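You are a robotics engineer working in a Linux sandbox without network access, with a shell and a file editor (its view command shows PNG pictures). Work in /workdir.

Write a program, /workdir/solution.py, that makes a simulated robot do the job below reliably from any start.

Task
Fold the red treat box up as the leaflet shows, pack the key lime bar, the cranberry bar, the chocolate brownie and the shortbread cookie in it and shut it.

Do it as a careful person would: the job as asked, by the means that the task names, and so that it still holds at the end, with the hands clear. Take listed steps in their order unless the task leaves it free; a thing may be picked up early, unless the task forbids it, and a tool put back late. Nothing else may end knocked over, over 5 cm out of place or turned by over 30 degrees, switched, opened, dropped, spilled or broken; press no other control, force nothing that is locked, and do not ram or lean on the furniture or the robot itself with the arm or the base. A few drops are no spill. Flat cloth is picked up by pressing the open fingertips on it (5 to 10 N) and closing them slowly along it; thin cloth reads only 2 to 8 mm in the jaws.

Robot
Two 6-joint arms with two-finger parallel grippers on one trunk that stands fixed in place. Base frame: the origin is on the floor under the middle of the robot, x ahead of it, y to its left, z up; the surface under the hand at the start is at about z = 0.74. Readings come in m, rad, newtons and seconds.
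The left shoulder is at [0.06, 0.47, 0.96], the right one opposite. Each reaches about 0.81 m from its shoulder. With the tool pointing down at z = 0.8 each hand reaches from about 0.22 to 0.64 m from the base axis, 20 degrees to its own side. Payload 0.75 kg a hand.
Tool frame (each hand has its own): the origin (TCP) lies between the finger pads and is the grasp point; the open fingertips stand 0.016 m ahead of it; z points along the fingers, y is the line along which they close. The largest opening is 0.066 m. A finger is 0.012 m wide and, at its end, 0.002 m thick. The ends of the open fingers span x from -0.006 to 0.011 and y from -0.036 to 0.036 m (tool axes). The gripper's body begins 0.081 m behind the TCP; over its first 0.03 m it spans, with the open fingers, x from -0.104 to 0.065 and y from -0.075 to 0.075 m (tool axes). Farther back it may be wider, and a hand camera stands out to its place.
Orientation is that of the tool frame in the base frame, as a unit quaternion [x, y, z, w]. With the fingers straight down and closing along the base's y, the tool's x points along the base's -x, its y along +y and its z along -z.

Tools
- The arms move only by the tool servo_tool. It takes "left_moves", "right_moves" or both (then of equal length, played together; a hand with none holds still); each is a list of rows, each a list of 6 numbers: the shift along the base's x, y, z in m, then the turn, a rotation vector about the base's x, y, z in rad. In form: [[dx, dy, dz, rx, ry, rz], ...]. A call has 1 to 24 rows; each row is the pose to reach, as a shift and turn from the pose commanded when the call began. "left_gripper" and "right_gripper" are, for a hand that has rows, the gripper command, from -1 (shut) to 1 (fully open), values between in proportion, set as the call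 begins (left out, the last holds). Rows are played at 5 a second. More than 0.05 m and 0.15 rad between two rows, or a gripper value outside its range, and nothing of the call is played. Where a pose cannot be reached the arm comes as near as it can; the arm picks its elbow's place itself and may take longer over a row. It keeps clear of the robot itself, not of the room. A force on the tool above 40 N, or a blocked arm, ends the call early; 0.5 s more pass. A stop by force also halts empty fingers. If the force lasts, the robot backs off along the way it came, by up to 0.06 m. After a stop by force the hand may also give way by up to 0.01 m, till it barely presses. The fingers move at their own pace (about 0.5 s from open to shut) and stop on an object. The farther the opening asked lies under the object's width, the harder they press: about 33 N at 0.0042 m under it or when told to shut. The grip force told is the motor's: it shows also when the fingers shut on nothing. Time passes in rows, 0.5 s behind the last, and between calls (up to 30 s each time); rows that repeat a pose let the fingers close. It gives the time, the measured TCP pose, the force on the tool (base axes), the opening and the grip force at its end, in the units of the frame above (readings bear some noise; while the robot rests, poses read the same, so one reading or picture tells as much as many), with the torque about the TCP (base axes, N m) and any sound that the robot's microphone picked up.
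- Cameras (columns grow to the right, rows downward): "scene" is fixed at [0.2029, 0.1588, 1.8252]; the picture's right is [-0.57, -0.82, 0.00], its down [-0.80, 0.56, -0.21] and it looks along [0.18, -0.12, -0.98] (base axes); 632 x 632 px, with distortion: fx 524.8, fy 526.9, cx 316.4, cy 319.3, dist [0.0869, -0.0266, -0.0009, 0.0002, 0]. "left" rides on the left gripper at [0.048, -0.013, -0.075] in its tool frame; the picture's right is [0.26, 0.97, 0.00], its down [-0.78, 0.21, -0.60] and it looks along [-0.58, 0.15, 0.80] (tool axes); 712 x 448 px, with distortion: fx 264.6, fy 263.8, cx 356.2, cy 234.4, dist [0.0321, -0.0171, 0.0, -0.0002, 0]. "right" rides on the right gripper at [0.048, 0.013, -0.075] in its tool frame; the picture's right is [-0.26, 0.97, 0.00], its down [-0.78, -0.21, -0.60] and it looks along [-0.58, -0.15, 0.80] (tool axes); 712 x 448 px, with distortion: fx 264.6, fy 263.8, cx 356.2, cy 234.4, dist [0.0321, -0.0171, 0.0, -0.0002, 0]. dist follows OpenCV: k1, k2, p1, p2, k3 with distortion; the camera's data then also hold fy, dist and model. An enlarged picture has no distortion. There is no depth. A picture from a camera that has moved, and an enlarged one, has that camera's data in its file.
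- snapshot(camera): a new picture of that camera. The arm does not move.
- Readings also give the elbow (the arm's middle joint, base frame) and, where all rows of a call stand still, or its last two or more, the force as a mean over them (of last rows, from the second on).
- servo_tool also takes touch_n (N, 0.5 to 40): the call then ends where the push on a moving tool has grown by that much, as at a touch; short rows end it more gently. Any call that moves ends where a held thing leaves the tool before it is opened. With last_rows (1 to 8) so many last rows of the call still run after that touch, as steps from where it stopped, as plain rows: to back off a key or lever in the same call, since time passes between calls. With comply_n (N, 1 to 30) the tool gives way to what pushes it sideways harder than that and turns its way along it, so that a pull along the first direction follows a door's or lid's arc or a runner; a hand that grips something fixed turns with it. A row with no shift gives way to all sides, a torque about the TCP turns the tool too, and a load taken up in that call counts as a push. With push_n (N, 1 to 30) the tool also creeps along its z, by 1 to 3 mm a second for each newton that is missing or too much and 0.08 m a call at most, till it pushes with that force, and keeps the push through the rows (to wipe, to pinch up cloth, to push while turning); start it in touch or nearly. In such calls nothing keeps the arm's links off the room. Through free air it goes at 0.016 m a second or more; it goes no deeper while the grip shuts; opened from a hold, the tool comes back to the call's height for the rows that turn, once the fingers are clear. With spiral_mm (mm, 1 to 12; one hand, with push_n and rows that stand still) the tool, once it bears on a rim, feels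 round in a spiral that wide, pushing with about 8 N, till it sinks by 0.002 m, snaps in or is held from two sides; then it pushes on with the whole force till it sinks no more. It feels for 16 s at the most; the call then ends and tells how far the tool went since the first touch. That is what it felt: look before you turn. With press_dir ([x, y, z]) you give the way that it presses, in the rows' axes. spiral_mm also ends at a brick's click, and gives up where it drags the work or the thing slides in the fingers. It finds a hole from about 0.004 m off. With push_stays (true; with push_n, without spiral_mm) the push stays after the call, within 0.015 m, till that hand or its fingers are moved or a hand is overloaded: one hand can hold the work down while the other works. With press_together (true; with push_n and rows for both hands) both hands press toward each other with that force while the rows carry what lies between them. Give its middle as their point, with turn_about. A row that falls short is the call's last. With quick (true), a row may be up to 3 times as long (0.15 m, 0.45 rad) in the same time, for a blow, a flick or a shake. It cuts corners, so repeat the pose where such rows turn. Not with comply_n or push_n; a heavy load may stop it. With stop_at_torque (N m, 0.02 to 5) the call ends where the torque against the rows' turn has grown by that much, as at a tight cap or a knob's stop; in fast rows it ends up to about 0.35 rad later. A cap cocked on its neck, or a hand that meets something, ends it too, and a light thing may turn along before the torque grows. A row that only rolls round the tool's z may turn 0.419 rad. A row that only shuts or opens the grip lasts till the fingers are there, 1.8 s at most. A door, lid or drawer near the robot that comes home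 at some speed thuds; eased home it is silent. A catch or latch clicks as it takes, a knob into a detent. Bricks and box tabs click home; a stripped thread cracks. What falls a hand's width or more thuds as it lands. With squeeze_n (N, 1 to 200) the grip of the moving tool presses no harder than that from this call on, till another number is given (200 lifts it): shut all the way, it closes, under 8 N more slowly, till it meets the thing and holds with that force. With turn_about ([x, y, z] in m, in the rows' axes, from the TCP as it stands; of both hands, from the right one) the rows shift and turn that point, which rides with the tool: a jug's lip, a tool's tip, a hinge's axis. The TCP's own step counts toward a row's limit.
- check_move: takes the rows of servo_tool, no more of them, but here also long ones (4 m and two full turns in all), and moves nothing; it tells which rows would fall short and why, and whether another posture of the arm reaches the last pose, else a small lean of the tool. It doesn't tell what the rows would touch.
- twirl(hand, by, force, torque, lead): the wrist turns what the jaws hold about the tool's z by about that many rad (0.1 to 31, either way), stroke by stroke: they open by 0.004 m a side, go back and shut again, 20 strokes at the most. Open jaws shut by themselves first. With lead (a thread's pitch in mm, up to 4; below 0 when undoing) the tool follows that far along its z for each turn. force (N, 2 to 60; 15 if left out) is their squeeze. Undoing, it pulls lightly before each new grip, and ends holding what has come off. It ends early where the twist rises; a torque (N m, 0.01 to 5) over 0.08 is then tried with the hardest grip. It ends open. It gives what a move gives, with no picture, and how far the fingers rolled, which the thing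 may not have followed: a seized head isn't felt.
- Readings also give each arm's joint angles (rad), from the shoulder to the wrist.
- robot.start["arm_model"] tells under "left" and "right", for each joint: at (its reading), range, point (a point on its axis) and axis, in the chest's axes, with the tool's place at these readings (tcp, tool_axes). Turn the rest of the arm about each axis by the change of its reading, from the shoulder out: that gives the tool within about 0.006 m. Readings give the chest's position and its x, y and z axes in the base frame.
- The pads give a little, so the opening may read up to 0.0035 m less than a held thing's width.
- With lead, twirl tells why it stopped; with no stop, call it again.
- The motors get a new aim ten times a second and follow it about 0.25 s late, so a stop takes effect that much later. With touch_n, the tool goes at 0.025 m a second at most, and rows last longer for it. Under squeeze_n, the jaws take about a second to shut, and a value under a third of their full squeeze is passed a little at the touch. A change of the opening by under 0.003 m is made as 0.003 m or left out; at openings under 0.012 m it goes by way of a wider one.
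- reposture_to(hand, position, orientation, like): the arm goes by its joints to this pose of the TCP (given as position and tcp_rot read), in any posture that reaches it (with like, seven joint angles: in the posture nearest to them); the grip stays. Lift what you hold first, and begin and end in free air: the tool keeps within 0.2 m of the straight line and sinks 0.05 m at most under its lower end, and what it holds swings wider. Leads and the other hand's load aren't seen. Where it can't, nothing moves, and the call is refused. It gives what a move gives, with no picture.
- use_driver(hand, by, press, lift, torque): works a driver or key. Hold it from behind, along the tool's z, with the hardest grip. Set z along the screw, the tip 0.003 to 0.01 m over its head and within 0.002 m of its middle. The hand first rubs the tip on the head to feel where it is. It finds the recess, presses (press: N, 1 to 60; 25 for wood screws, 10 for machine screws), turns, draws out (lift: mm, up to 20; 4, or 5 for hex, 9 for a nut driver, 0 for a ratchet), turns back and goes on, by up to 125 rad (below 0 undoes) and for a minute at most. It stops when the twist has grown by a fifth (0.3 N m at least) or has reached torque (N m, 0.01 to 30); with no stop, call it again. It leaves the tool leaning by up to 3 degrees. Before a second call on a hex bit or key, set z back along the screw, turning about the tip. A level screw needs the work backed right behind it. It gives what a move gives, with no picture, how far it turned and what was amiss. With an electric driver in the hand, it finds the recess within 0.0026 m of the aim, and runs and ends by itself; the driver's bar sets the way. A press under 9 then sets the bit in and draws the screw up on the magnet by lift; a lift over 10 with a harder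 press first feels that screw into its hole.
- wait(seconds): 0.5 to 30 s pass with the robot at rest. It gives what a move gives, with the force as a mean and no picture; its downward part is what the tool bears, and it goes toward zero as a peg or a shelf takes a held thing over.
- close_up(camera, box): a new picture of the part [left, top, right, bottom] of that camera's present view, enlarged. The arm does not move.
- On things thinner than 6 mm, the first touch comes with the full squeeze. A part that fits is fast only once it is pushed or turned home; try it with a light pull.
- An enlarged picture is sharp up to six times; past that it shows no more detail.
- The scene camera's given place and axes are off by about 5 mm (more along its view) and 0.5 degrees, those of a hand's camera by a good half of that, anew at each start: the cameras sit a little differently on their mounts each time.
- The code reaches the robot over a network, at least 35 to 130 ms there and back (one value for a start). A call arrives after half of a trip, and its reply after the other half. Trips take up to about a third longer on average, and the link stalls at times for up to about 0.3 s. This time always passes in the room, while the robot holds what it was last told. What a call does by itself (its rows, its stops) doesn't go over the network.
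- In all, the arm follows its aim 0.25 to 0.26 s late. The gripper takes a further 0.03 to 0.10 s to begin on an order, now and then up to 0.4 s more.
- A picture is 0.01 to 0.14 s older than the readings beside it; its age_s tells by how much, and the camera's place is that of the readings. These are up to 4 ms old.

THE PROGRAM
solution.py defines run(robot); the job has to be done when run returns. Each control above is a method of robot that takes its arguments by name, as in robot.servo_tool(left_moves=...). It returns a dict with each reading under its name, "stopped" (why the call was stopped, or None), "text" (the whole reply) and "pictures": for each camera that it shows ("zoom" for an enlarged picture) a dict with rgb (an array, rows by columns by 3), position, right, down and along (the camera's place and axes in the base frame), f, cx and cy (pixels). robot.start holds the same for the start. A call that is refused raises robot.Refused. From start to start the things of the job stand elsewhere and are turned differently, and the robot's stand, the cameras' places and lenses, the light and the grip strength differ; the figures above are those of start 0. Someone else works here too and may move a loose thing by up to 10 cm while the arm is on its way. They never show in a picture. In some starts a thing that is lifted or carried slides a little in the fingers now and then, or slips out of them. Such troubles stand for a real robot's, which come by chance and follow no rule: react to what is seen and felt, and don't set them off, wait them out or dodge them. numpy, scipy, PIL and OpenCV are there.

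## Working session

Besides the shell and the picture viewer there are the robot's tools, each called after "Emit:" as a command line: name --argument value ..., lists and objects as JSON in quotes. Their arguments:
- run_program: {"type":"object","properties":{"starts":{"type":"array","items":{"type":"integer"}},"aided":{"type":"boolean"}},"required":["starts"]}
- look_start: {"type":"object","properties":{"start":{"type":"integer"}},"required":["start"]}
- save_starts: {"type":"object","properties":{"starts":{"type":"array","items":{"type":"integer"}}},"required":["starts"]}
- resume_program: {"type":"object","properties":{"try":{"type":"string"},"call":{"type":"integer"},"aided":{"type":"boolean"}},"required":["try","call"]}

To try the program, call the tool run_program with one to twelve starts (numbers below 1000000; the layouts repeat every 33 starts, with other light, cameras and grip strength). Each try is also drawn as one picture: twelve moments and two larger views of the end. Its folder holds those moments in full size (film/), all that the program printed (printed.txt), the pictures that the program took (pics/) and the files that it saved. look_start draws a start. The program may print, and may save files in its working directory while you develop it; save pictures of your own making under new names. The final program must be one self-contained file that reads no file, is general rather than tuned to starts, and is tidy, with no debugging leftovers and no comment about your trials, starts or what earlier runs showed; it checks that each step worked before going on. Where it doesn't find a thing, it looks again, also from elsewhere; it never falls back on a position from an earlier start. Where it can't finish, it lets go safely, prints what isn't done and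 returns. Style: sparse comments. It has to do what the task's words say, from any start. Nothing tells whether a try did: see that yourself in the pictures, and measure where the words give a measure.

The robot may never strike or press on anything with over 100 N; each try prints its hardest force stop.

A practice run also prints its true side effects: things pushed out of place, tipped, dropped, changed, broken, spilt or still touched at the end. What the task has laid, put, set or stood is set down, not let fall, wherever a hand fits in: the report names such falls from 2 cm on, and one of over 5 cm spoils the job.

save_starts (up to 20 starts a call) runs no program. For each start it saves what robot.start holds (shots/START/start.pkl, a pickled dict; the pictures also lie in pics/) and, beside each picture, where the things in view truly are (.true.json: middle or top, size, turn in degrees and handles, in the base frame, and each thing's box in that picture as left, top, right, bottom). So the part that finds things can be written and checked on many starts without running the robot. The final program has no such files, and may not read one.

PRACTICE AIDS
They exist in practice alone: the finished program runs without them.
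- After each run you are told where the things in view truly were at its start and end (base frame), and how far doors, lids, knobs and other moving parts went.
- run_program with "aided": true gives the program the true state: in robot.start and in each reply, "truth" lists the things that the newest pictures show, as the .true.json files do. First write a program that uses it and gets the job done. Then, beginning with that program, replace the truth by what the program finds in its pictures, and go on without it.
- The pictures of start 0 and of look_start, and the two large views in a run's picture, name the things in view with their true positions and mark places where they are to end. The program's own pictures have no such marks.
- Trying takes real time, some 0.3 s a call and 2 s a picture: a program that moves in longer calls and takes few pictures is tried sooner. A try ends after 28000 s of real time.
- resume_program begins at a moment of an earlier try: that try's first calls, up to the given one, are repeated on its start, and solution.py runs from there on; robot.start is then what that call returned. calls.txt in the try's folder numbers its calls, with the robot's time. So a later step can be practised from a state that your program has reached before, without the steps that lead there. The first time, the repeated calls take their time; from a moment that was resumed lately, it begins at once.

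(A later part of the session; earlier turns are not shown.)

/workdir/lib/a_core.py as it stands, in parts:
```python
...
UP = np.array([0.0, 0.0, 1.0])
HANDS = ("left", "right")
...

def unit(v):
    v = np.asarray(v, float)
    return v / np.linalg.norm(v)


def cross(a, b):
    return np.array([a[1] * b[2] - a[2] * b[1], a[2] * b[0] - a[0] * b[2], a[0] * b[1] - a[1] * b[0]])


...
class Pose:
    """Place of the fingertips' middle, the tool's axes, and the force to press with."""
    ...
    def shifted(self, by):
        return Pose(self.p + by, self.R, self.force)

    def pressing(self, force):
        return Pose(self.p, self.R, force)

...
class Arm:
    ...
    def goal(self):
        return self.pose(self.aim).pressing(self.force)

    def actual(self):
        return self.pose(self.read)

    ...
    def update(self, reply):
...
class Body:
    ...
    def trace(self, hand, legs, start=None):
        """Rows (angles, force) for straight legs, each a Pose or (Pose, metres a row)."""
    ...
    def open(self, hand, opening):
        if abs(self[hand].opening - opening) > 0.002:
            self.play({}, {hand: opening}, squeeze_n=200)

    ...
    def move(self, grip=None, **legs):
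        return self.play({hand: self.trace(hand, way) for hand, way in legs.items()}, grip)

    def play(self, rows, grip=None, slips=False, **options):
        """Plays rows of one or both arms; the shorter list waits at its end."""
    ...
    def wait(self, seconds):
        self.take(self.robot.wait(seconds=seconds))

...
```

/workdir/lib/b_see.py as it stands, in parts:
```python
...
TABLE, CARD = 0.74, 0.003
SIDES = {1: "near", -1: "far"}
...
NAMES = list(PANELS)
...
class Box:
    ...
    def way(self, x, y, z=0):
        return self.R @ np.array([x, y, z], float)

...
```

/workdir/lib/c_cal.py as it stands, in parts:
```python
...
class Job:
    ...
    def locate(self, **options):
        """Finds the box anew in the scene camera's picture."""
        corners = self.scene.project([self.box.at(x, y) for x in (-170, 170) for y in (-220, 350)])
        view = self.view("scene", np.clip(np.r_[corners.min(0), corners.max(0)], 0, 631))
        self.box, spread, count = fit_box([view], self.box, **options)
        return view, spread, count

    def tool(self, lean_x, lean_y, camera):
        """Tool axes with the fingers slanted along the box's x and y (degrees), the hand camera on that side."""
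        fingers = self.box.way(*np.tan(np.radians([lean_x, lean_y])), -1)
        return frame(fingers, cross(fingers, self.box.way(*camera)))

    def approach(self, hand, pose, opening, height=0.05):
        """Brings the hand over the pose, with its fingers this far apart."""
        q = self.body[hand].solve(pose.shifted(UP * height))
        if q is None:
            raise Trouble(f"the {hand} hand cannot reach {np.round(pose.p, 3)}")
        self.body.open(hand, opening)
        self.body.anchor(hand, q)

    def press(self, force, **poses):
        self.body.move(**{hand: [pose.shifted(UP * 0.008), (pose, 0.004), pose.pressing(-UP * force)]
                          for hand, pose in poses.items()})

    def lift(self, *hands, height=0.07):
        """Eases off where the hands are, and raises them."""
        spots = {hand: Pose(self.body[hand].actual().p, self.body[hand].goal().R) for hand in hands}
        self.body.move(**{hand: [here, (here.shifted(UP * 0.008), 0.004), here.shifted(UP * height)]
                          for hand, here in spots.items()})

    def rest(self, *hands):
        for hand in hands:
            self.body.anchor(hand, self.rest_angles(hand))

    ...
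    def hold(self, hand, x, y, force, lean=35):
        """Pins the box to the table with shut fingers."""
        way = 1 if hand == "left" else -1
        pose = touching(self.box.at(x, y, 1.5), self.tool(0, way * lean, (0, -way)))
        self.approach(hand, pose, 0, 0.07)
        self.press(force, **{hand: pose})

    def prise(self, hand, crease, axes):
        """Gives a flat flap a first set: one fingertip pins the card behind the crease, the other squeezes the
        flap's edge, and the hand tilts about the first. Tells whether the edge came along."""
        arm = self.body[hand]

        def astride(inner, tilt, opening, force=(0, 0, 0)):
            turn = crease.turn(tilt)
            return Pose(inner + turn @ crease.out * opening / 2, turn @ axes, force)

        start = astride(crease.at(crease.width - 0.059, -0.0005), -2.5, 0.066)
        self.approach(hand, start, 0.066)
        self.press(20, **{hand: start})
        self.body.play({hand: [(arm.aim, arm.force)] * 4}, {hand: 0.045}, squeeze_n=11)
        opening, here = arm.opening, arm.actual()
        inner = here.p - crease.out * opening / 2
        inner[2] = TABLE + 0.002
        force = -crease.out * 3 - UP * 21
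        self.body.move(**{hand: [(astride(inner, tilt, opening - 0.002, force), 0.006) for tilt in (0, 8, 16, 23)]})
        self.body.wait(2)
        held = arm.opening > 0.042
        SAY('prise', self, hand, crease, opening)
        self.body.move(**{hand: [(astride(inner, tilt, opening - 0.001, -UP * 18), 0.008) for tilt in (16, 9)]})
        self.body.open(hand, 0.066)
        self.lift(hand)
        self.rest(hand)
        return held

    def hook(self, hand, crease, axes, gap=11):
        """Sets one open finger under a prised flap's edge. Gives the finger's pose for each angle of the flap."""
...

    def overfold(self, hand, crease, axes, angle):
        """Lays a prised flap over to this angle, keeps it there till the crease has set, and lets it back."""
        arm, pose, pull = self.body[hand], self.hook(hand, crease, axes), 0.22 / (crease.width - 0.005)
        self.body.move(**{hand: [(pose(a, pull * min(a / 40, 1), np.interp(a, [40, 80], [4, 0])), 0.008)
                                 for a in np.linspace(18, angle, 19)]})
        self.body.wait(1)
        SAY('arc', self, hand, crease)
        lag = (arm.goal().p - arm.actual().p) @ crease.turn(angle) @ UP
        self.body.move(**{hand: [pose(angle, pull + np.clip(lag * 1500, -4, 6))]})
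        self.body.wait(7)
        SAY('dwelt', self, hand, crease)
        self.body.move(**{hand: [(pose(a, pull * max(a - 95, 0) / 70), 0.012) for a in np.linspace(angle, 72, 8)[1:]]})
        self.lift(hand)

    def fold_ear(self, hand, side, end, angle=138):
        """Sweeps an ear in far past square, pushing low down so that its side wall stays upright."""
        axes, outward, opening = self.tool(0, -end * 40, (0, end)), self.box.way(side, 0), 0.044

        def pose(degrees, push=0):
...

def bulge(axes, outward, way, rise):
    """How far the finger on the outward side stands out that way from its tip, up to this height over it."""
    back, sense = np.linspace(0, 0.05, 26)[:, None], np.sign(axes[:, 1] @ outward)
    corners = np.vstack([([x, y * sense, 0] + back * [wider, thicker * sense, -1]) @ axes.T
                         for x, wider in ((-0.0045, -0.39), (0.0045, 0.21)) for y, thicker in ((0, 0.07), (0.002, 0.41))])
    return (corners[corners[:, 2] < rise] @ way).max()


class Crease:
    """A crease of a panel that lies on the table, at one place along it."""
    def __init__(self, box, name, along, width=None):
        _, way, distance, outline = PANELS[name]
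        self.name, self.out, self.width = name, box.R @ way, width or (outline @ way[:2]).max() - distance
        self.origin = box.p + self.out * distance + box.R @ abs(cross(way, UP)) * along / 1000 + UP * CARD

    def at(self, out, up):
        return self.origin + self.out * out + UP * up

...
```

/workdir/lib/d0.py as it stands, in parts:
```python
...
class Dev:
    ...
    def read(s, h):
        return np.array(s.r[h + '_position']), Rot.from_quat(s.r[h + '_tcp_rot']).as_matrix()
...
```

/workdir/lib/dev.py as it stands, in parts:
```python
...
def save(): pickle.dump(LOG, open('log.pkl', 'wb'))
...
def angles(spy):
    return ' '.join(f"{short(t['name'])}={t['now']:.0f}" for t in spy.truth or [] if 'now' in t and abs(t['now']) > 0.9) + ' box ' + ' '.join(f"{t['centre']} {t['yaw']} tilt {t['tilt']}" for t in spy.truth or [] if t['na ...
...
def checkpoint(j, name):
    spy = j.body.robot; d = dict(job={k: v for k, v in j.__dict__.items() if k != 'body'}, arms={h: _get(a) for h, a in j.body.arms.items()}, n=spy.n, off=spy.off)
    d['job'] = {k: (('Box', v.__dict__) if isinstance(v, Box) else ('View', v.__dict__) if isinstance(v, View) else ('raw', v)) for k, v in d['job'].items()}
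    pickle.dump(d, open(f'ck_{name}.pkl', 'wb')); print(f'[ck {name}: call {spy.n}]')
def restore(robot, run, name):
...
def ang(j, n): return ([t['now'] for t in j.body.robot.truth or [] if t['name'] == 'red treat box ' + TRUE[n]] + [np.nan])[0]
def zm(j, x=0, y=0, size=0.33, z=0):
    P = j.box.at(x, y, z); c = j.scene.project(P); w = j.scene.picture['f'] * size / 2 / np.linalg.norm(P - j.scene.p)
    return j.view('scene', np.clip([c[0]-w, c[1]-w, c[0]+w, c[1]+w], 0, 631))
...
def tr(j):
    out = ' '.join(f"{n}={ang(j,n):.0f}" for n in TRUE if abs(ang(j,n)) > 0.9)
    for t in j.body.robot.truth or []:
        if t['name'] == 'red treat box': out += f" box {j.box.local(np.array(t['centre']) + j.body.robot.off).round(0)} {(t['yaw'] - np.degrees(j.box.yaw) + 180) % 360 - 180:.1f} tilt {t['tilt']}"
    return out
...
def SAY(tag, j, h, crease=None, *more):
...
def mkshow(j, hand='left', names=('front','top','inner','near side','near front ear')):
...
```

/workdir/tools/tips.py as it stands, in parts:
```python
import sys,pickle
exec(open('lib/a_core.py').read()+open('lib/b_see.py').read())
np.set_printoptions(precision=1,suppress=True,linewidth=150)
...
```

```bash
cd /workdir
python3 - <<'EOF'
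s=open('lib/c_cal.py').read()
a=s.index('    def overfold('); b=s.index('def bulge(')
new='''    def overfold(self, hand, crease, axes, angle, force):
        """Lays a prised flap over to this angle, keeps it there till the crease has set, and lets it back."""
        pose, pull = self.hook(hand, crease, axes), crease.torque / (crease.width - 0.005)
        self.body.move(**{hand: [*[(pose(a, pull * min(a / 40, 1), np.interp(a, [40, 80], [4, 0])), 0.008)
                                   for a in np.linspace(18, angle - 15, 17)], (pose(angle, force), 0.002)]})
        self.body.wait(7)
        SAY('dwelt', self, hand, crease)
        self.body.move(**{hand: [(pose(a, pull * max(a - 95, 0) / 70), 0.012) for a in np.linspace(angle, 80, 8)[1:]]})
        self.lift(hand)

    def fold_ear(self, hand, side, end, angle=138):
        """Sweeps an ear in far past square, pushing low down so that its side wall stays upright."""
        axes, outward, opening = self.tool(0, -end * 40, (0, end)), self.box.way(side, 0), 0.044

        def pose(degrees, push=0):
            onward = self.box.way(-side * cos(degrees), -end * sin(degrees))
            spot = self.box.at(side * (87 - 42 * sin(degrees)), end * (78 + 42 * cos(degrees)), 14)
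            tip = spot - onward * (bulge(axes, outward, onward, 0.031) + CARD / 2)
            return Pose(tip - outward * opening / 2, axes, onward * push)

        name = f"{SIDES[side]} {'front' if end < 0 else 'back'} ear"
        start = pose(-35).shifted(outward * 0.01)
        self.approach(hand, start, opening, 0.07)
        self.body.move(**{hand: [start.shifted(UP * 0.015), (start, 0.008),
                                 *[(pose(a, 1.5), 0.009) for a in np.linspace(-30, angle, 16)]]})
        self.body.wait(6)
        SAY('ear', self, hand, name, ang(self, SIDES[side] + ' side'))
        self.body.move(**{hand: [(pose(a), 0.012) for a in np.linspace(angle, 55, 8)[1:]]})
        self.lift(hand)

    def on_inner_wall(self, front, top, inner, down):
        """Box y and z (mm) of the inner wall's face, this far down from its crease, and the way into that face."""
        a, b, c = np.cumsum([front, top, inner])
        return (np.array([-81.5 - 48.1 * cos(a) - 6.8 * cos(b) - down * cos(c) - 2 * sin(c),
                          1.5 + 48.1 * sin(a) + 6.8 * sin(b) + down * sin(c) - 2 * cos(c)]), np.array([sin(c), cos(c)]))

    def astride_front(self, spot, finger, lean, opening=66, force=(0, 0)):
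        """The pose with the outer (-1) or the inner (1) fingertip at this box y and z."""
        y, z = np.array(spot) - finger * opening / 2 * np.array([cos(lean), sin(lean)])
        return Pose(self.box.at(0, y, z), self.tool(0, lean, (1, 0)), self.box.way(0, *force))

    def raise_front(self):
        """Stands the front wall up against the ears, and creases its top strip down over them."""
        def pushing(front, top, inner, down, push):
            spot, into = self.on_inner_wall(front, top, inner, down)
            return self.astride_front(spot, -1, 30, force=into * push), 0.008

        pose = self.hook("left", Crease(self.box, "front", 0, 0.0998), self.tool(0, 30, (1, 0)), gap=5)
        self.body.move(left=[(pose(a, np.interp(a, [0, 20, 90], [0, 2.5, 3]), np.interp(a, [20, 50], [2, 0]),
                                   np.interp(a, [10, 40], [0.009, 0.014])), 0.012) for a in np.linspace(9, 90, 17)])
        SHOW(self, 'up')
        self.body.move(left=[pushing(91, top, 3, down, push) for top, down, push in ((15, 26, 6), (35, 20, 9), (55, 18, 10))])
        SHOW(self, 'top55')
        self.body.move(left=[pushing(91, top, inner, 19, 11) for top, inner in ((75, 4), (95, 6), (97, 18))])
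        SHOW(self, 'top97')
        self.body.wait(5)
        SHOW(self, 'dwelt')
        self.body.move(left=[pushing(front, top, 5, 24, 0) for front, top in ((88, 80), (75, 65), (55, 52), (45, 45))])
        self.lift("left", height=0.04)
        SHOW(self, 'free')

    def roll_front(self):
        """One finger rolls the inner wall down over the ears while the other backs the front wall, till they pinch."""
        def pushing(front, top, inner, down, push):
            spot, into = self.on_inner_wall(front, top, inner, down)
            return self.astride_front(spot, 1, 5, force=into * push), 0.008

        start = pushing(42, 50, 5, 28, 0)[0]
        self.approach("left", start, 0.066, 0.04)
        self.body.move(left=[start, *[pushing(*step) for step in (
            (65, 62, 5, 30, 2), (85, 70, 8, 32, 4), (91, 90, 10, 34, 6), (91, 94, 25, 37, 6), (91, 94, 38, 39, 6))]])
        SHOW(self, 'rolled')
        for inner in (38, 50, 62):
            spot, into = self.on_inner_wall(90, 94, inner, 39)
            opening = spot[0] + 83
            rows = self.body.trace("left", [(self.astride_front(spot, 1, 5, opening, (0, into[1] * 5)), 0.006)])
            self.body.play({"left": rows}, {"left": opening / 1000}, slips=True)
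            SHOW(self, f'pinch {inner} {opening:.1f}')
        rows = self.body.trace("left", [(self.astride_front((-83, 13), -1, 5, 9), 0.002)])
        self.body.play({"left": rows}, {"left": 0}, slips=True, squeeze_n=200)
        SHOW(self, 'shut')
        self.body.wait(2)
        SHOW(self, 'shut')

    def seat_tabs(self):
        """Rocks the pinching hand, so that its inner finger draws the inner wall down till the tabs click."""
        for lean in (0, -5, -10, -14):
            rows = self.body.trace("left", [(self.astride_front((-83, 13), -1, lean, 9, (0, -4)), 0.002)])
            self.body.play({"left": rows}, slips=True)
            SHOW(self, f'lean {lean}')


'''
s=s[:a]+new+s[b:]
s=s.replace('''        self.origin = box.p +''','''        self.torque = 1.4 * np.ptp(outline @ abs(cross(way, UP))[:2])
        self.origin = box.p +''')
open('lib/c_cal.py','w').write(s)
s=open('lib/a_core.py').read()
s=s.replace('''def unit(v):''','''def sin(degrees):
    return np.sin(np.radians(degrees))


def cos(degrees):
    return np.cos(np.radians(degrees))


def unit(v):''')
open('lib/a_core.py','w').write(s)
open('lib/dev.py','a').write('''
def SHOW(j, tag): mkshow(j)(tag)
''')
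EOF
cat > exp/e24.py <<'EOF'
def run(robot):
    j = restore(robot, '024_start18', 'prised'); b = j.body
    def look(*names):
        v, sp, n = j.locate(creases=names); print('SEEN', [round(j.box.angles[k]) for k in names], n, '| true', tr(j))
    try:
        for n, along, lean in (('far side', -30, (15, 30)), ('near side', -25, (-15, 42))):
            j.hold('right', 0, 50, 22, 40)
            j.overfold('left', Crease(j.box, n, along), j.tool(*lean, (0, -1)), 155, 14.5); j.lift('right'); j.rest(*HANDS); j.box.angles[n] = 90
            for e in ('front', 'back'): j.box.angles[f'{n[:-5]} {e} ear'] = -26
            look()
        checkpoint(j, 'sides')
        for hand, other, y, end in (('left', 'right', 50, -1), ('right', 'left', -108, 1)):
            j.hold(other, 0, y, 22, 40)
            for side in (-1, 1): j.fold_ear(hand, side, end); j.box.angles[f"{SIDES[side]} {'front' if end < 0 else 'back'} ear"] = 80
            j.lift(other); j.rest(*HANDS); look()
        checkpoint(j, 'ears')
        print(j.prise('left', Crease(j.box, 'inner', 0, 0.0449), j.tool(8, 0, (1, 0)))); j.box.angles['top'] = 10; look(); checkpoint(j, 'prised')
        j.hold('right', 0, 62, 22, 42)
        j.raise_front(); checkpoint(j, 'raised')
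        j.roll_front(); checkpoint(j, 'pinched')
        j.seat_tabs()
        b.move(left=[b["left"].goal().pressing((0, 0, 0))]); b.open("left", 0.04); j.lift('left'); j.lift('right'); j.rest(*HANDS); zm(j, 0, -80, 0.25, 30); print(tr(j)); checkpoint(j, 'rolled')
    finally: save()
EOF
./mk exp/e24.py; python3 tools/dry2.py "0.415,0.125,180" "j.box.angles.update({'near side':90,'far side':90}); j.hold('right',0,50,22,40); j.fold_ear('left',-1,-1); j.fold_ear('left',1,-1); j.lift('right'); j.rest(*HANDS)" "j.hold('left',0,-108,22,40); j.fold_ear('right',-1,1); j.fold_ear('right',1,1); j.lift('left'); j.rest(*HANDS)" "j.hold('right',0,62,22,42); j.raise_front()" "j.roll_front(); j.seat_tabs()"
```

```text
j.box.angles.update({'near side':90,'far side':90} 50s table=34 box=18 leaflet=29 lim=12 reach=62 platform=21 hands=67 q4=36 -dq=-10
TROUBLE the right hand cannot reach [0.533 0.026 0.796]
j.hold('left',0,-108,22,40); j.fold_ear('right',-1 9s table=34 box=42 leaflet=67 lim=5[approach:662<fold_ear:771] reach=10[approach:662<fold_ear:771] platform=139 hands=203 q4=41 -dq=-6
j.hold('right',0,62,22,42); j.raise_front() 28s table=30 box=21 leaflet=74 lim=6[approach:662<hold:702] reach=13 platform=137 hands=54 q4=34 -dq=-5
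j.roll_front(); j.seat_tabs() 18s table=78 box=50 leaflet=132 lim=29 reach=126 platform=155 hands=51 q4=44 -dq=-3
```

```bash
cd /workdir; python3 - <<'EOF'
s=open('lib/c_cal.py').read()
s=s.replace('''        axes, outward, opening = self.tool(0, -end * 40, (0, end)), self.box.way(side, 0), 0.044
''','''        axes, opening = self.tool(min(side * 7, 0), -end * 40, (0, end)), 0.044
        outward = axes[:, 1] * np.sign(axes[:, 1] @ self.box.way(side, 0))
''')
open('lib/c_cal.py','w').write(s)
EOF
./mk exp/e24.py; python3 tools/dry2.py "0.415,0.127,181" "j.box.angles.update({'near side':90,'far side':90}); j.hold('right',0,50,22,40); j.fold_ear('left',-1,-1); j.fold_ear('left',1,-1); j.lift('right'); j.rest(*HANDS)" "j.hold('left',0,-108,22,40); j.fold_ear('right',-1,1); j.fold_ear('right',1,1); j.lift('left'); j.rest(*HANDS)"
```

```text
j.box.angles.update({'near side':90,'far side':90} 50s table=34 box=18 leaflet=41 lim=11 reach=59 platform=17[fold_ear:773] hands=65 q4=34 -dq=-11
TROUBLE the right hand cannot reach [0.538 0.032 0.768]
j.hold('left',0,-108,22,40); j.fold_ear('right',-1 9s table=34 box=42 leaflet=73 lim=8[approach:662<fold_ear:772] reach=18 platform=136 hands=193 q4=41 -dq=-6
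```

```bash
cd /workdir; sed -i 's/self.tool(min(side \* 7, 0), -end \* 40, (0, end)), 0.044/self.tool(min(side * (10 + 5 * end), 0), -end * 40, (0, end)), 0.044/' lib/c_cal.py
./mk exp/e24.py; python3 tools/dry2.py "0.415,0.127,181" "j.box.angles.update({'near side':90,'far side':90}); j.hold('left',0,-108,22,40); j.fold_ear('right',-1,1); j.fold_ear('right',1,1); j.lift('left'); j.rest(*HANDS)"
```

```text
j.box.angles.update({'near side':90,'far side':90} 51s table=32 box=22 leaflet=43 lim=5[fold_ear:773] reach=30 platform=23 hands=120 q4=21 -dq=-8
```

Emit:
resume_program --try "runs/024_start18" --call 71 --aided true

```text
start 18: the program ran to its end; ended at 378 s after 115 calls; force stops 0; side effects: none; picture: runs/039_start18/film.png
truly, at the start (base frame, m): red treat box middle [0.424, 0.149, 0.741], turned -175.0 degrees; key lime bar middle [0.431, 0.468, 0.749], turned -144.0 degrees; red treat box inside top [0.424, 0.148, 0.743], turned -175.0 degrees; cranberry bar middle [0.326, 0.401, 0.749], turned -169.0 degrees; chocolate brownie middle [0.588, 0.349, 0.749], turned 123.0 degrees; shortbread cookie middle [0.48, -0.237, 0.749], turned 94.0 degrees; red treat box right back ear middle [0.323, 0.035, 0.741], turned to 0.0 degrees (shut 90.0, open 0.0); red treat box right lid wing middle [0.342, -0.068, 0.741], turned to 0.0 degrees (shut 90.0, open 0.0); red treat box inner wall middle [0.41, 0.309, 0.741], turned to 0.0 degrees (shut 90.0, open 0.0); red treat box wall top middle [0.412, 0.282, 0.741], turned to -0.0 degrees (shut 90.0, open 0.0); red treat box right side middle [0.314, 0.14, 0.741], turned to 0.0 degrees (shut 90.0, open 0.0); red treat box front wall middle [0.415, 0.255, 0.741], turned to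 -0.0 degrees (shut 90.0, open 0.0); red treat box back wall middle [0.433, 0.044, 0.741], turned to -0.0 degrees (shut 90.0, open 0.0); red treat box lid middle [0.442, -0.056, 0.741], turned to 0.0 degrees (shut 90.0, open 0.0); red treat box left front ear middle [0.525, 0.266, 0.741], turned to -0.0 degrees (shut 90.0, open 0.0); red treat box right front ear middle [0.304, 0.247, 0.741], turned to -0.0 degrees (shut 90.0, open 0.0)
truly, at the end (base frame, m): red treat box middle [0.418, 0.126, 0.741], turned -177.0 degrees; key lime bar middle [0.431, 0.468, 0.749], turned -144.0 degrees; red treat box inside top [0.418, 0.124, 0.743], turned -177.0 degrees; cranberry bar middle [0.326, 0.401, 0.749], turned -169.0 degrees; chocolate brownie middle [0.588, 0.349, 0.749], turned 123.0 degrees; shortbread cookie middle [0.48, -0.237, 0.749], turned 94.0 degrees; red treat box inner wall middle [0.411, 0.286, 0.742], turned to 0.2 degrees (shut 90.0, open 0.0); red treat box right front ear middle [0.355, 0.206, 0.767], turned to 81.0 degrees (shut 90.0, open 0.0); red treat box wall top middle [0.412, 0.259, 0.742], turned to 1.3 degrees (shut 90.0, open 0.0); red treat box front wall middle [0.414, 0.231, 0.742], turned to 0.1 degrees (shut 90.0, open 0.0); red treat box left front ear middle [0.472, 0.211, 0.766], turned to 81.3 degrees (shut 90.0, open 0.0); red treat box lid flap middle [0.432, -0.176, 0.741], turned to 0.0 degrees (shut 90.0, open 0.0); red treat box right side middle [0.33, 0.122, 0.766], turned to 86.0 degrees (shut 90.0, open 0.0); red treat box left side middle [0.505, 0.13, 0.766], turned to 89.9 degrees (shut 90.0, open 0.0); flashlight battery middle [0.546, 0.68, 0.889], turned -90.0 degrees; red treat box right lid wing middle [0.327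, -0.088, 0.742], turned to 0.3 degrees (shut 90.0, open 0.0)
truly, parts that move: red treat box right back ear turns from 90 (shut) to 0 (open) degrees: 0 at the start, -60 to 138 on the way, 80.6 at the end; red treat box right lid wing turns from 90 (shut) to 0 (open) degrees: 0 at the start, 0 to 0.3 on the way, 0.3 at the end; red treat box inner wall turns from 90 (shut) to 0 (open) degrees: 0 at the start, 0 to 14.7 on the way, 0.2 at the end; red treat box wall top turns from 90 (shut) to 0 (open) degrees: -0 at the start, -0 to 15.4 on the way, 1.3 at the end; red treat box right side turns from 90 (shut) to 0 (open) degrees: 0 at the start, 0 to 155.1 on the way, 86 at the end; red treat box front wall turns from 90 (shut) to 0 (open) degrees: -0 at the start, -0.3 to 0.1 on the way, 0.1 at the end; red treat box back wall turns from 90 (shut) to 0 (open) degrees: -0 at the start, -0.1 to 0.2 on the way, 0.1 at the end; red treat box lid turns from 90 (shut) to 0 (open) degrees: 0 at the start, -0.2 to 0 on the way, -0.1 at the end
=87 far side=89 near front ear=81 far front ear=82 box [-0.  0.  1.] 0.6 tilt 0
ear t269 w43.5 [-18.9  51.4   4.1] e [-6.  2.  2.] F [ 7. 10.  3.] 139.4 87.7
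ear t286 w43.5 [55.9 50.  12.5] e [ 3. -2. -2.] F [5. 7. 3.] 138.0 86.5
SEEN [] 365 | true near side=86 far side=87 near front ear=81 far front ear=82 box [-0.  0.  1.] 0.4 tilt 0
[ck ears: call 131]
prise t312 w53.5 [   3.2 -179.5   22.8] e [ 1.  0. -1.] F [ 5. -8. 23.] 14.7 0.0583
True
SEEN [] 362 | true near side=86 far side=90 near front ear=81 far front ear=81 box [-1. -1.  1.] 0.6 tilt 0
[ck prised: call 142]
hooked t330 w65.9 [  -2.3 -181.4    2.1] e [-3. -5.  1.] F [ 5. -8.  4.] 0.0
up w65.6 g0 [  1.1 -50.6 105.8] e [1. 4. 2.] F [ 7. -6.  1.] [-0.0, 1.2, nan, 86.0, 81.0] tab nan nan
top55 w65.6 g0 [  7.2 -28.8  73.2] e [ 7.  3. -8.] F [ 6. -5.  2.] [-0.0, 1.2, nan, 86.0, 81.0] tab nan nan
top97 w65.6 g0 [  4.6 -38.7  42.7] e [  5. -11. -16.] F [-1.  1.  3.] [-0.0, 1.2, 0.2, 86.0, 81.0] tab -185.4 1.3
dwelt w65.6 g0 [  5.2 -39.9  41.7] e [  5. -12. -17.] F [1. 1. 2.] [-0.0, 1.2, 0.2, 86.0, 81.0] tab -185.4 1.3
free w65.6 g0 [  0.3 -87.6 123.3] e [-1. -1. -0.] F [ 1. -0. -5.] [-0.0, 1.3, nan, 86.0, 81.0] tab nan nan
[ck raised: call 158]
rolled w65.6 g0 [  1.2 -86.6  14.3] e [  1. -10.  -7.] F [-1.  2.  2.] [-0.0, 1.3, 0.2, 86.0, 81.0] tab -185.4 1.4
pinch 38 38.6 w38.6 g0 [  2.8 -66.2  18.3] e [ 3. -3. -4.] F [ 7. -7.  2.] [-0.0, 1.3, 0.2, 86.0, 81.0] tab -185.4 1.4
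pinch 50 32.8 w32.7 g0 [  2.9 -68.9  12.8] e [ 3. -2. -5.] F [1. 1. 3.] [-0.0, 1.3, 0.2, 86.0, 81.0] tab -185.4 1.4
pinch 62 26.0 w25.7 g0 [  2.7 -70.6   9.8] e [ 3. -1. -3.] F [-2.  2.  2.] [-0.0, 1.3, 0.2, 86.0, 81.0] tab -185.4 1.4
shut w0.0 g26 [  0.9 -77.8  13.2] e [ 1.  1. -0.] F [-7.  7. -4.] [-0.0, 1.3, 0.2, 86.0, 81.0] tab -185.4 1.4
shut w0.0 g26 [  1.  -78.2  13.3] e [ 1.  0. -0.] F [-7.  7. -4.] [-0.0, 1.3, 0.2, 86.0, 81.0] tab -185.4 1.4
[ck pinched: call 171]
lean 0 w0.0 g25 [  1.4 -80.6   8.9] e [ 1. -2. -4.] F [ 7. -6.  2.] [-0.0, 1.3, 0.2, 86.0, 81.0] tab -185.4 1.4
lean -5 w0.0 g26 [  2.1 -80.5   9.3] e [ 2. -2. -3.] F [ 6. -7.  2.] [-0.0, 1.3, 0.2, 86.0, 81.0] tab -185.4 1.4
lean -10 w0.0 g26 [  2.3 -80.5   8.1] e [ 2. -2. -4.] F [ 6. -7.  3.] [-0.0, 1.3, 0.2, 86.0, 81.0] tab -185.4 1.4
lean -14 w0.0 g26 [  2.4 -80.8   8.7] e [ 2. -2. -3.] F [ 7. -7.  3.] [-0.0, 1.3, 0.2, 86.0, 81.0] tab -185.4 1.4
near side=86 far side=90 near front ear=81 far front ear=81 top=1 box [-1. -2.  0.] 0.6 tilt 0
[ck rolled: call 186]
```

```bash
cd /workdir; head -14 runs/039_start18/printed.txt
python3 - <<'EOF'
s=open('lib/c_cal.py').read()
s=s.replace("def prise(self, hand, crease, axes):","def prise(self, hand, crease, axes, span=0.059, tilt=23):")
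s=s.replace('''        def astride(inner, tilt, opening, force=(0, 0, 0)):
            turn = crease.turn(tilt)''','''        def astride(inner, degrees, opening, force=(0, 0, 0)):
            turn = crease.turn(degrees)''')
s=s.replace('''        start = astride(crease.at(crease.width - 0.059, -0.0005), -2.5, 0.066)
        self.approach(hand, start, 0.066)
        self.press(20, **{hand: start})
        self.body.play({hand: [(arm.aim, arm.force)] * 4}, {hand: 0.045}, squeeze_n=11)''','''        start = astride(crease.at(crease.width - span, -0.0005), -2.5, span + 0.007)
        self.approach(hand, start, span + 0.007)
        self.press(20, **{hand: start})
        self.body.play({hand: [(arm.aim, arm.force)] * 4}, {hand: span - 0.014}, squeeze_n=11)''')
s=s.replace("for tilt in (0, 8, 16, 23)]","for a in np.linspace(0, tilt, 4)]").replace("astride(inner, tilt, opening - 0.002, force)","astride(inner, a, opening - 0.002, force)")
s=s.replace("held = arm.opening > 0.042","held = arm.opening > span - 0.012")
s=s.replace("(astride(inner, tilt, opening - 0.001, -UP * 18), 0.008) for tilt in (16, 9)]","(astride(inner, a, opening - 0.001, -UP * 18), 0.008) for a in (tilt * 0.7, tilt * 0.4)]")
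s=s.replace('''        self.body.open(hand, 0.066)
        self.lift(hand)
        self.rest(hand)
        return held''','''        self.body.open(hand, span + 0.007)
        self.lift(hand)
        self.rest(hand)
        return held''')
open('lib/c_cal.py','w').write(s)
EOF
cat > exp/e25.py <<'EOF'
def run(robot):
    j = restore(robot, '039_start18', 'ears'); b = j.body
    def look(*names):
        v, sp, n = j.locate(creases=names); print('SEEN', [round(j.box.angles[k]) for k in names], n, '| true', tr(j))
    try:
        print(j.prise('left', Crease(j.box, 'inner', 0, 0.0449), j.tool(8, 0, (1, 0)), 0.048, 28)); j.box.angles['inner'] = 14; look(); checkpoint(j, 'prised')
        if ang(j, 'inner') + ang(j, 'top') < 5: return
        j.hold('right', 0, 62, 22, 42)
        j.raise_front(); checkpoint(j, 'raised')
        j.roll_front(); checkpoint(j, 'pinched')
        j.seat_tabs()
        b.move(left=[b["left"].goal().pressing((0, 0, 0))]); b.open("left", 0.04); j.lift('left'); j.lift('right'); j.rest(*HANDS); zm(j, 0, -80, 0.25, 30); print(tr(j)); checkpoint(j, 'rolled')
    finally: save()
EOF
./mk exp/e25.py
```

```text
hooked t143 w65.9 [-131.6  -30.8    3.2] e [-1. -1.  1.] F [-17.   6.  -4.] 13.3
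dwelt t155 w65.9 [-50.4 -32.3  15.9] e [ 2. -3. -5.] F [-8.  1. 14.] 160.3
SEEN [] 363 | true near side=12 far side=94 far front ear=-42 box [ 1. -0.  0.] 0.6 tilt 0
hooked t175 w65.9 [131.4 -24.6   2.5] e [ 1.  0. -1.] F [ 9. -6.  7.] 10.4
dwelt t187 w65.6 [ 48.6 -23.9  20.8] e [-4.  0. -1.] F [ 4.  1. 10.] 155.1
SEEN [] 346 | true near side=91 far side=94 near front ear=-32 far front ear=-42 box [-0.  0.  0.] 0.7 tilt 0
[ck sides: call 95]
ear t219 w43.5 [-56.7 -50.5  14.3] e [-2. -0.  0.] F [ 5. -3.  3.] 140.3 90.0
ear t236 w43.5 [ 10.5 -50.6  13.3] e [ 1.  1. -1.] F [-1. -1.  1.] 138.7 87.1
SEEN [] 343 | true near side=87 far side=89 near front ear=81 far front ear=82 box [-0.  0.  1.] 0.6 tilt 0
ear t269 w43.5 [-18.9  51.4   4.1] e [-6.  2.  2.] F [ 7. 10.  3.] 139.4 87.7
ear t286 w43.5 [55.9 50.  12.5] e [ 3. -2. -2.] F [5. 7. 3.] 138.0 86.5
SEEN [] 365 | true near side=86 far side=87 near front ear=81 far front ear=82 box [-0.  0.  1.] 0.4 tilt 0
[ck ears: call 131]
```

Emit:
resume_program --try "runs/039_start18" --call 131 --aided true

```text
start 18: the program ran to its end; ended at 378 s after 56 calls; force stops 0; side effects: none; picture: runs/040_start18/film.png
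truly, at the start (base frame, m): red treat box middle [0.424, 0.149, 0.741], turned -175.0 degrees; key lime bar middle [0.431, 0.468, 0.749], turned -144.0 degrees; red treat box inside top [0.424, 0.148, 0.743], turned -175.0 degrees; cranberry bar middle [0.326, 0.401, 0.749], turned -169.0 degrees; chocolate brownie middle [0.588, 0.349, 0.749], turned 123.0 degrees; shortbread cookie middle [0.48, -0.237, 0.749], turned 94.0 degrees; red treat box right back ear middle [0.323, 0.035, 0.741], turned to 0.0 degrees (shut 90.0, open 0.0); red treat box right lid wing middle [0.342, -0.068, 0.741], turned to 0.0 degrees (shut 90.0, open 0.0); red treat box inner wall middle [0.41, 0.309, 0.741], turned to 0.0 degrees (shut 90.0, open 0.0); red treat box wall top middle [0.412, 0.282, 0.741], turned to -0.0 degrees (shut 90.0, open 0.0); red treat box right side middle [0.314, 0.14, 0.741], turned to 0.0 degrees (shut 90.0, open 0.0); red treat box front wall middle [0.415, 0.255, 0.741], turned to -0.0 degrees (shut 90.0, open 0.0); red treat box back wall middle [0.433, 0.044, 0.741], turned to -0.0 degrees (shut 90.0, open 0.0); red treat box lid middle [0.442, -0.056, 0.741], turned to 0.0 degrees (shut 90.0, open 0.0); red treat box left front ear middle [0.525, 0.266, 0.741], turned to -0.0 degrees (shut 90.0, open 0.0); red treat box right front ear middle [0.304, 0.247, 0.741], turned to -0.0 degrees (shut 90.0, open 0.0)
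truly, at the end (base frame, m): red treat box middle [0.416, 0.127, 0.741], turned -178.0 degrees; key lime bar middle [0.431, 0.468, 0.749], turned -144.0 degrees; red treat box inside top [0.416, 0.125, 0.743], turned -178.0 degrees; cranberry bar middle [0.326, 0.401, 0.749], turned -169.0 degrees; chocolate brownie middle [0.588, 0.349, 0.749], turned 123.0 degrees; shortbread cookie middle [0.48, -0.237, 0.749], turned 94.0 degrees; red treat box wall top middle [0.413, 0.205, 0.79], turned to 81.3 degrees (shut 90.0, open 0.0); red treat box right front ear middle [0.356, 0.203, 0.766], turned to 89.6 degrees (shut 90.0, open 0.0); red treat box front wall middle [0.413, 0.208, 0.766], turned to 89.5 degrees (shut 90.0, open 0.0); red treat box inner wall middle [0.413, 0.201, 0.767], turned to 97.8 degrees (shut 90.0, open 0.0); red treat box left front ear middle [0.47, 0.207, 0.766], turned to 89.6 degrees (shut 90.0, open 0.0); red treat box lid flap middle [0.426, -0.176, 0.742], turned to 0.0 degrees (shut 90.0, open 0.0); red treat box right side middle [0.329, 0.124, 0.766], turned to 90.0 degrees (shut 90.0, open 0.0); red treat box left side middle [0.502, 0.129, 0.766], turned to 90.0 degrees (shut 90.0, open 0.0); flashlight battery middle [0.546, 0.68, 0.889], turned -90.0 degrees; red treat box right lid wing middle [0.322, -0.086, 0.742], turned to 0.3 degrees (shut 90.0, open 0.0)
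truly, parts that move: red treat box right back ear turns from 90 (shut) to 0 (open) degrees: 0 at the start, -60 to 138 on the way, 80.6 at the end; red treat box right lid wing turns from 90 (shut) to 0 (open) degrees: 0 at the start, 0 to 0.3 on the way, 0.3 at the end; red treat box inner wall turns from 90 (shut) to 0 (open) degrees: 0 at the start, 0 to 108.9 on the way, 97.8 at the end; red treat box wall top turns from 90 (shut) to 0 (open) degrees: -0 at the start, -1.2 to 97.3 on the way, 81.3 at the end; red treat box right side turns from 90 (shut) to 0 (open) degrees: 0 at the start, 0 to 155.1 on the way, 90 at the end; red treat box front wall turns from 90 (shut) to 0 (open) degrees: -0 at the start, -0.3 to 90.6 on the way, 89.5 at the end; red treat box back wall turns from 90 (shut) to 0 (open) degrees: -0 at the start, -0 to 0.9 on the way, 0.3 at the end; red treat box lid turns from 90 (shut) to 0 (open) degrees: 0 at the start, -0.4 to 0 on the way, -0.4 at the end
prise t312 w45.9 [   2.9 -176.7   23.9] e [0. 0. 1.] F [ 1. -5. 24.] 25.2 0.047
True
SEEN [] 401 | true near side=86 far side=88 near front ear=81 far front ear=82 top=-1 inner=7 box [-0. -0.  1.] 0.2 tilt 0
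[ck prised: call 142]
hooked t329 w65.9 [  -0.8 -179.2   -0.3] e [-1. -3. -1.] F [ 7. -7.  4.] 0.1
up w65.9 g1 [ -1.7 -53.6 105.2] e [-2.  1.  1.] F [ 6. -6.  2.] [79.6, 8.2, 17.9, 84.1, 87.9] tab -77.2 102.4
top55 w65.1 g0 [  2.4 -23.7  81.5] e [2. 8. 1.] F [ 3. -3.  7.] [88.3, 42.3, 28.4, 84.1, 90.3] tab -32.8 70.9
top97 w64.3 g0 [  2.8 -26.   54.5] e [ 3.  1. -4.] F [-5. 10.  7.] [83.6, 79.2, 45.6, 89.5, 89.1] tab -37.3 26.7
dwelt w64.5 g0 [  3.3 -27.   53.1] e [ 3.  0. -6.] F [-5.  8.  6.] [84.0, 77.7, 50.4, 89.6, 89.2] tab -38.6 24.2
free w65.9 g0 [ -1.3 -87.6 124.7] e [-2. -1.  1.] F [ 1.  0. -5.] [44.9, 43.5, 26.2, 89.5, 86.3] tab -95.4 86.2
[ck raised: call 159]
rolled w65.9 g0 [  2.1 -83.3  16.4] e [ 2. -6. -5.] F [-0.  2.  5.] [89.9, 94.8, 45.8, 89.8, 89.6] tab -43.6 10.3
pinch 38 38.6 w39.2 g0 [  1.5 -65.5  20.6] e [ 2. -2. -2.] F [ 7. -6.  4.] [87.1, 89.1, 44.1, 90.0, 89.4] tab -39.8 17.2
pinch 50 32.8 w33.2 g0 [  0.7 -68.1  15.5] e [ 1. -2. -2.] F [-0.  2.  5.] [88.2, 95.6, 47.9, 90.0, 89.5] tab -45.9 9.7
pinch 62 26.0 w25.1 g2 [  0.3 -71.4  13.1] e [ 0. -1. -0.] F [-1.  1.  8.] [89.3, 97.3, 57.6, 90.0, 89.6] tab -54.0 4.0
shut w15.9 g31 [  0.5 -75.6  14.9] e [0. 3. 2.] F [-6.  7. -5.] [88.7, 79.2, 88.5, 89.9, 89.5] tab -64.4 3.0
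shut w15.4 g28 [  0.6 -75.9  15.1] e [1. 3. 2.] F [-6.  5. -4.] [88.8, 77.5, 91.3, 89.9, 89.5] tab -65.4 3.0
[ck pinched: call 172]
lean 0 w8.4 g21 [  0.6 -79.4  14. ] e [ 1. -1.  1.] F [ 7. -6.  7.] [89.9, 71.3, 108.9, 89.9, 89.6] tab -75.2 2.8
lean -5 w8.9 g23 [  0.6 -79.6  13.6] e [ 1. -1.  1.] F [ 9. -9. 10.] [90.5, 77.1, 103.3, 90.0, 90.0] tab -75.2 2.0
lean -10 w10.5 g28 [  0.4 -80.5  13.4] e [ 0. -2.  1.] F [ 9. -9.  8.] [90.5, 80.2, 100.3, 90.0, 90.0] tab -75.2 1.7 heard: click, click
lean -14 w12.7 g33 [  0.  -81.3  12.8] e [ 0. -3.  1.] F [ 10. -11.   9.] [90.6, 81.4, 99.1, 90.0, 90.0] tab -75.2 1.5
near side=90 far side=90 near front ear=90 far front ear=90 front=90 top=81 inner=98 box [-2. -2.  0.] 0.2 tilt 0
[ck rolled: call 187]
```

```bash
cd /workdir
python3 - <<'EOF'
s=open('lib/c_cal.py').read()
a=s.index('    def overfold('); b=s.index('    def fold_ear(')
new='''    def overfold(self, hand, crease, axes, angle):
        """Lays a prised flap over to this angle, keeps it there till the crease has set, and lets it back."""
        arm, pose, pull = self.body[hand], self.hook(hand, crease, axes), crease.torque / (crease.width - 0.005)
        self.body.move(**{hand: [(pose(a, pull * min(a / 40, 1), np.interp(a, [40, 80], [4, 0])), 0.008)
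                                 for a in np.linspace(18, angle - 6, 18)]})
        onward, force = crease.turn(angle) @ UP, pull
        for _ in range(7):
            lag = (pose(angle).p - arm.actual().p) @ onward + 0.0015
            if lag < 0.001 or force > 19:
                break
            force += min(lag * 700, 4)
            self.body.move(**{hand: [pose(angle - 3, force)]})
        self.body.wait(7)
        SAY('dwelt', self, hand, crease, f'{force:.0f}N lag {lag*1000:.1f}')
        self.body.move(**{hand: [(pose(a, pull * max(a - 95, 0) / 70), 0.012) for a in np.linspace(angle, 80, 8)[1:]]})
        self.lift(hand)

'''
s=s[:a]+new+s[b:]
s=s.replace("start = pose(-35).shifted(outward * 0.01)","start = pose(-45).shifted(outward * 0.008)").replace("np.linspace(-30, angle, 16)","np.linspace(-38, angle, 16)")
open('lib/c_cal.py','w').write(s)
EOF
cat > exp/e26.py <<'EOF'
def wings(j, look):
    for n in ('far wing', 'near wing'):
        j.prise('right', Crease(j.box, n, 220), j.tool(0, -8, (0, 1)), 0.055, 27); j.box.angles[n] = 12; look()
    j.hold('left', 0, 158, 22, 35)
    for n, lean in (('far wing', (15, -30)), ('near wing', (-15, -42))):
        j.overfold('right', Crease(j.box, n, 240), j.tool(*lean, (0, 1)), 152); j.box.angles[n] = 88
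    j.lift('left'); j.rest(*HANDS); look()
def flap(j, look):
    j.prise('right', Crease(j.box, 'flap', 0), j.tool(0, 0, (1, 0)), 0.055, 27); j.box.angles['flap'] = 12; look()
    j.hold('left', 0, 145, 22, 40)
    j.overfold('right', Crease(j.box, 'flap', 0), j.tool(0, -25, (1, 0)), 152); j.box.angles['flap'] = 88
    j.lift('left'); j.rest(*HANDS); look()
FOLDED = {n: 90 for n in NAMES if 'side' in n or 'ear' in n or n in ('front', 'top', 'inner')}
def run(robot):
    j = restore(robot, '040_start18', 'rolled'); b = j.body; j.box.angles.update(FOLDED | {'near back ear': 80, 'far back ear': 80})
    def look(*names):
        v, sp, n = j.locate(creases=names); print('SEEN', [round(j.box.angles[k]) for k in names], n, '| true', tr(j))
    try:
        look(); wings(j, look); checkpoint(j, 'wings'); flap(j, look); checkpoint(j, 'flap')
    finally: save()
EOF
./mk exp/e26.py; for p in "0.416,0.127,182" "0.415,0.05,180"; do python3 tools/dry2.py $p "j.box.angles.update(FOLDED); wings(j, lambda:0)" "flap(j, lambda:0)"; done
```

```text
j.box.angles.update(FOLDED); wings(j, lambda:0) 99s table=30 box=17 leaflet=18[hook:745<overfold:751] lim=4[press:665<prise:716] reach=14 platform=33 hands=24[overfold:760<wings:967] q4=24 -dq=-13
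flap(j, lambda:0) 55s table=34 box=13[lift:671<flap:973] leaflet=113 lim=15 reach=62 platform=142 hands=38 q4=32 -dq=-6
j.box.angles.update(FOLDED); wings(j, lambda:0) 99s table=30 box=17 leaflet=30 lim=4[press:665<hold:703] reach=26 platform=21 hands=24[overfold:760<wings:967] q4=20 -dq=-13
flap(j, lambda:0) 55s table=34 box=13[lift:671<flap:973] leaflet=124 lim=9 reach=47 platform=139 hands=38 q4=35 -dq=-5
```

Emit:
resume_program --try "runs/040_start18" --call 187 --aided true

```text
start 18: the program crashed; ended at 382 s after 3 calls; force stops 0; side effects: none; picture: runs/041_start18/film.png
truly, at the start (base frame, m): red treat box middle [0.424, 0.149, 0.741], turned -175.0 degrees; key lime bar middle [0.431, 0.468, 0.749], turned -144.0 degrees; red treat box inside top [0.424, 0.148, 0.743], turned -175.0 degrees; cranberry bar middle [0.326, 0.401, 0.749], turned -169.0 degrees; chocolate brownie middle [0.588, 0.349, 0.749], turned 123.0 degrees; shortbread cookie middle [0.48, -0.237, 0.749], turned 94.0 degrees; red treat box right back ear middle [0.323, 0.035, 0.741], turned to 0.0 degrees (shut 90.0, open 0.0); red treat box right lid wing middle [0.342, -0.068, 0.741], turned to 0.0 degrees (shut 90.0, open 0.0); red treat box inner wall middle [0.41, 0.309, 0.741], turned to 0.0 degrees (shut 90.0, open 0.0); red treat box wall top middle [0.412, 0.282, 0.741], turned to -0.0 degrees (shut 90.0, open 0.0); red treat box right side middle [0.314, 0.14, 0.741], turned to 0.0 degrees (shut 90.0, open 0.0); red treat box front wall middle [0.415, 0.255, 0.741], turned to -0.0 degrees (shut 90.0, open 0.0); red treat box back wall middle [0.433, 0.044, 0.741], turned to -0.0 degrees (shut 90.0, open 0.0); red treat box lid middle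 [0.442, -0.056, 0.741], turned to 0.0 degrees (shut 90.0, open 0.0); red treat box left front ear middle [0.525, 0.266, 0.741], turned to -0.0 degrees (shut 90.0, open 0.0); red treat box right front ear middle [0.304, 0.247, 0.741], turned to -0.0 degrees (shut 90.0, open 0.0)
truly, at the end (base frame, m): red treat box middle [0.416, 0.127, 0.741], turned -178.0 degrees; key lime bar middle [0.431, 0.468, 0.749], turned -144.0 degrees; red treat box inside top [0.416, 0.125, 0.743], turned -178.0 degrees; cranberry bar middle [0.326, 0.401, 0.749], turned -169.0 degrees; chocolate brownie middle [0.588, 0.349, 0.749], turned 123.0 degrees; shortbread cookie middle [0.48, -0.237, 0.749], turned 94.0 degrees; red treat box left lid wing middle [0.523, -0.079, 0.742], turned to 0.1 degrees (shut 90.0, open 0.0); red treat box lid middle [0.423, -0.08, 0.742], turned to -0.4 degrees (shut 90.0, open 0.0); red treat box lid flap middle [0.426, -0.176, 0.742], turned to 0.0 degrees (shut 90.0, open 0.0); red treat box left back ear middle [0.478, 0.046, 0.765], turned to 81.3 degrees (shut 90.0, open 0.0); red treat box back wall middle [0.419, 0.021, 0.742], turned to 0.3 degrees (shut 90.0, open 0.0); red treat box right lid wing middle [0.322, -0.086, 0.742], turned to 0.3 degrees (shut 90.0, open 0.0); red treat box right back ear middle [0.359, 0.042, 0.765], turned to 80.6 degrees (shut 90.0, open 0.0); red treat box left side middle [0.502, 0.129, 0.766], turned to 90.0 degrees (shut 90.0, open 0.0); leaflet middle [0.729, 0.072, 0.873], turned -87.0 degrees; red treat box wall top middle [0.413, 0.205, 0.79], turned to 81.3 degrees (shut 90.0, open 0.0)
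truly, parts that move: red treat box right back ear turns from 90 (shut) to 0 (open) degrees: 0 at the start, 0 to 80.8 on the way, 80.6 at the end; red treat box right lid wing turns from 90 (shut) to 0 (open) degrees: 0 at the start, 0 to 0.3 on the way, 0.3 at the end; red treat box inner wall turns from 90 (shut) to 0 (open) degrees: 0 at the start, 0 to 108.9 on the way, 97.8 at the end; red treat box wall top turns from 90 (shut) to 0 (open) degrees: -0 at the start, -1.2 to 97.3 on the way, 81.3 at the end; red treat box right side turns from 90 (shut) to 0 (open) degrees: 0 at the start, 0 to 90 on the way, 90 at the end; red treat box front wall turns from 90 (shut) to 0 (open) degrees: -0 at the start, -0.3 to 90.6 on the way, 89.5 at the end; red treat box back wall turns from 90 (shut) to 0 (open) degrees: -0 at the start, -0 to 0.9 on the way, 0.3 at the end; red treat box lid turns from 90 (shut) to 0 (open) degrees: 0 at the start, -0.4 to 0 on the way, -0.4 at the end
SEEN [] 239 | true near side=90 far side=90 near front ear=90 far front ear=90 front=90 top=81 inner=98 box [ 0. -1.  0.] 0.4 tilt 0
Traceback (most recent call last):
  File "solution.py", line 980, in run
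    look(); wings(j, look); checkpoint(j, 'wings'); flap(j, look); checkpoint(j, 'flap')
            ~~~~~^^^^^^^^^
  File "solution.py", line 964, in wings
    j.prise('right', Crease(j.box, n, 220), j.tool(0, -8, (0, 1)), 0.055, 27); j.box.angles[n] = 12; look()
    ~~~~~~~^^^^^^^^^^^^^^^^^^^^^^^^^^^^^^^^^^^^^^^^^^^^^^^^^^^^^^^^^^^^^^^^^^
  File "solution.py", line 716, in prise
    self.press(20, **{hand: start})
    ~~~~~~~~~~^^^^^^^^^^^^^^^^^^^^^
  File "solution.py", line 665, in press
    self.body.move(**{hand: [pose.shifted(UP * 0.008), (pose, 0.004), pose.pressing(-UP * force)]
    ~~~~~~~~~~~~~~^^^^^^^^^^^^^^^^^^^^^^^^^^^^^^^^^^^^^^^^^^^^^^^^^^^^^^^^^^^^^^^^^^^^^^^^^^^^^^^
  File "solution.py", line 269, in move
    return self.play({hand: self.trace(hand, way) for hand, way in legs.items()}, grip)
                            ~~~~~~~~~~^^^^^^^^^^^
  File "solution.py", line 246, in trace
    raise Trouble(f"the {hand} hand cannot reach {np.round(pose.p, 3)}")
<run_path>.Trouble: the right hand cannot reach [ 0.519 -0.089  0.741]
```

```bash
cd /workdir; sed -i "s/Crease(j.box, n, 220), j.tool(0, -8, (0, 1))/Crease(j.box, n, 235), j.tool(0, -20, (0, 1))/; s/j.hold('left', 0, 158, 22, 35)/j.hold('left', 0, 152, 22, 38)/" exp/e26.py; ./mk exp/e26.py; for p in "0.416,0.127,182" ; do python3 tools/dry2.py $p "j.box.angles.update(FOLDED); wings(j, lambda:0)" "flap(j, lambda:0)"; done
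```

```text
j.box.angles.update(FOLDED); wings(j, lambda:0) 99s table=30 box=16 leaflet=18[hook:745<overfold:751] lim=7[hook:745<overfold:751] reach=30 platform=33 hands=33 q4=14[prise:722<wings:964] -dq=-13
flap(j, lambda:0) 55s table=34 box=13[lift:671<flap:973] leaflet=113 lim=15 reach=62 platform=142 hands=38 q4=32 -dq=-6
```

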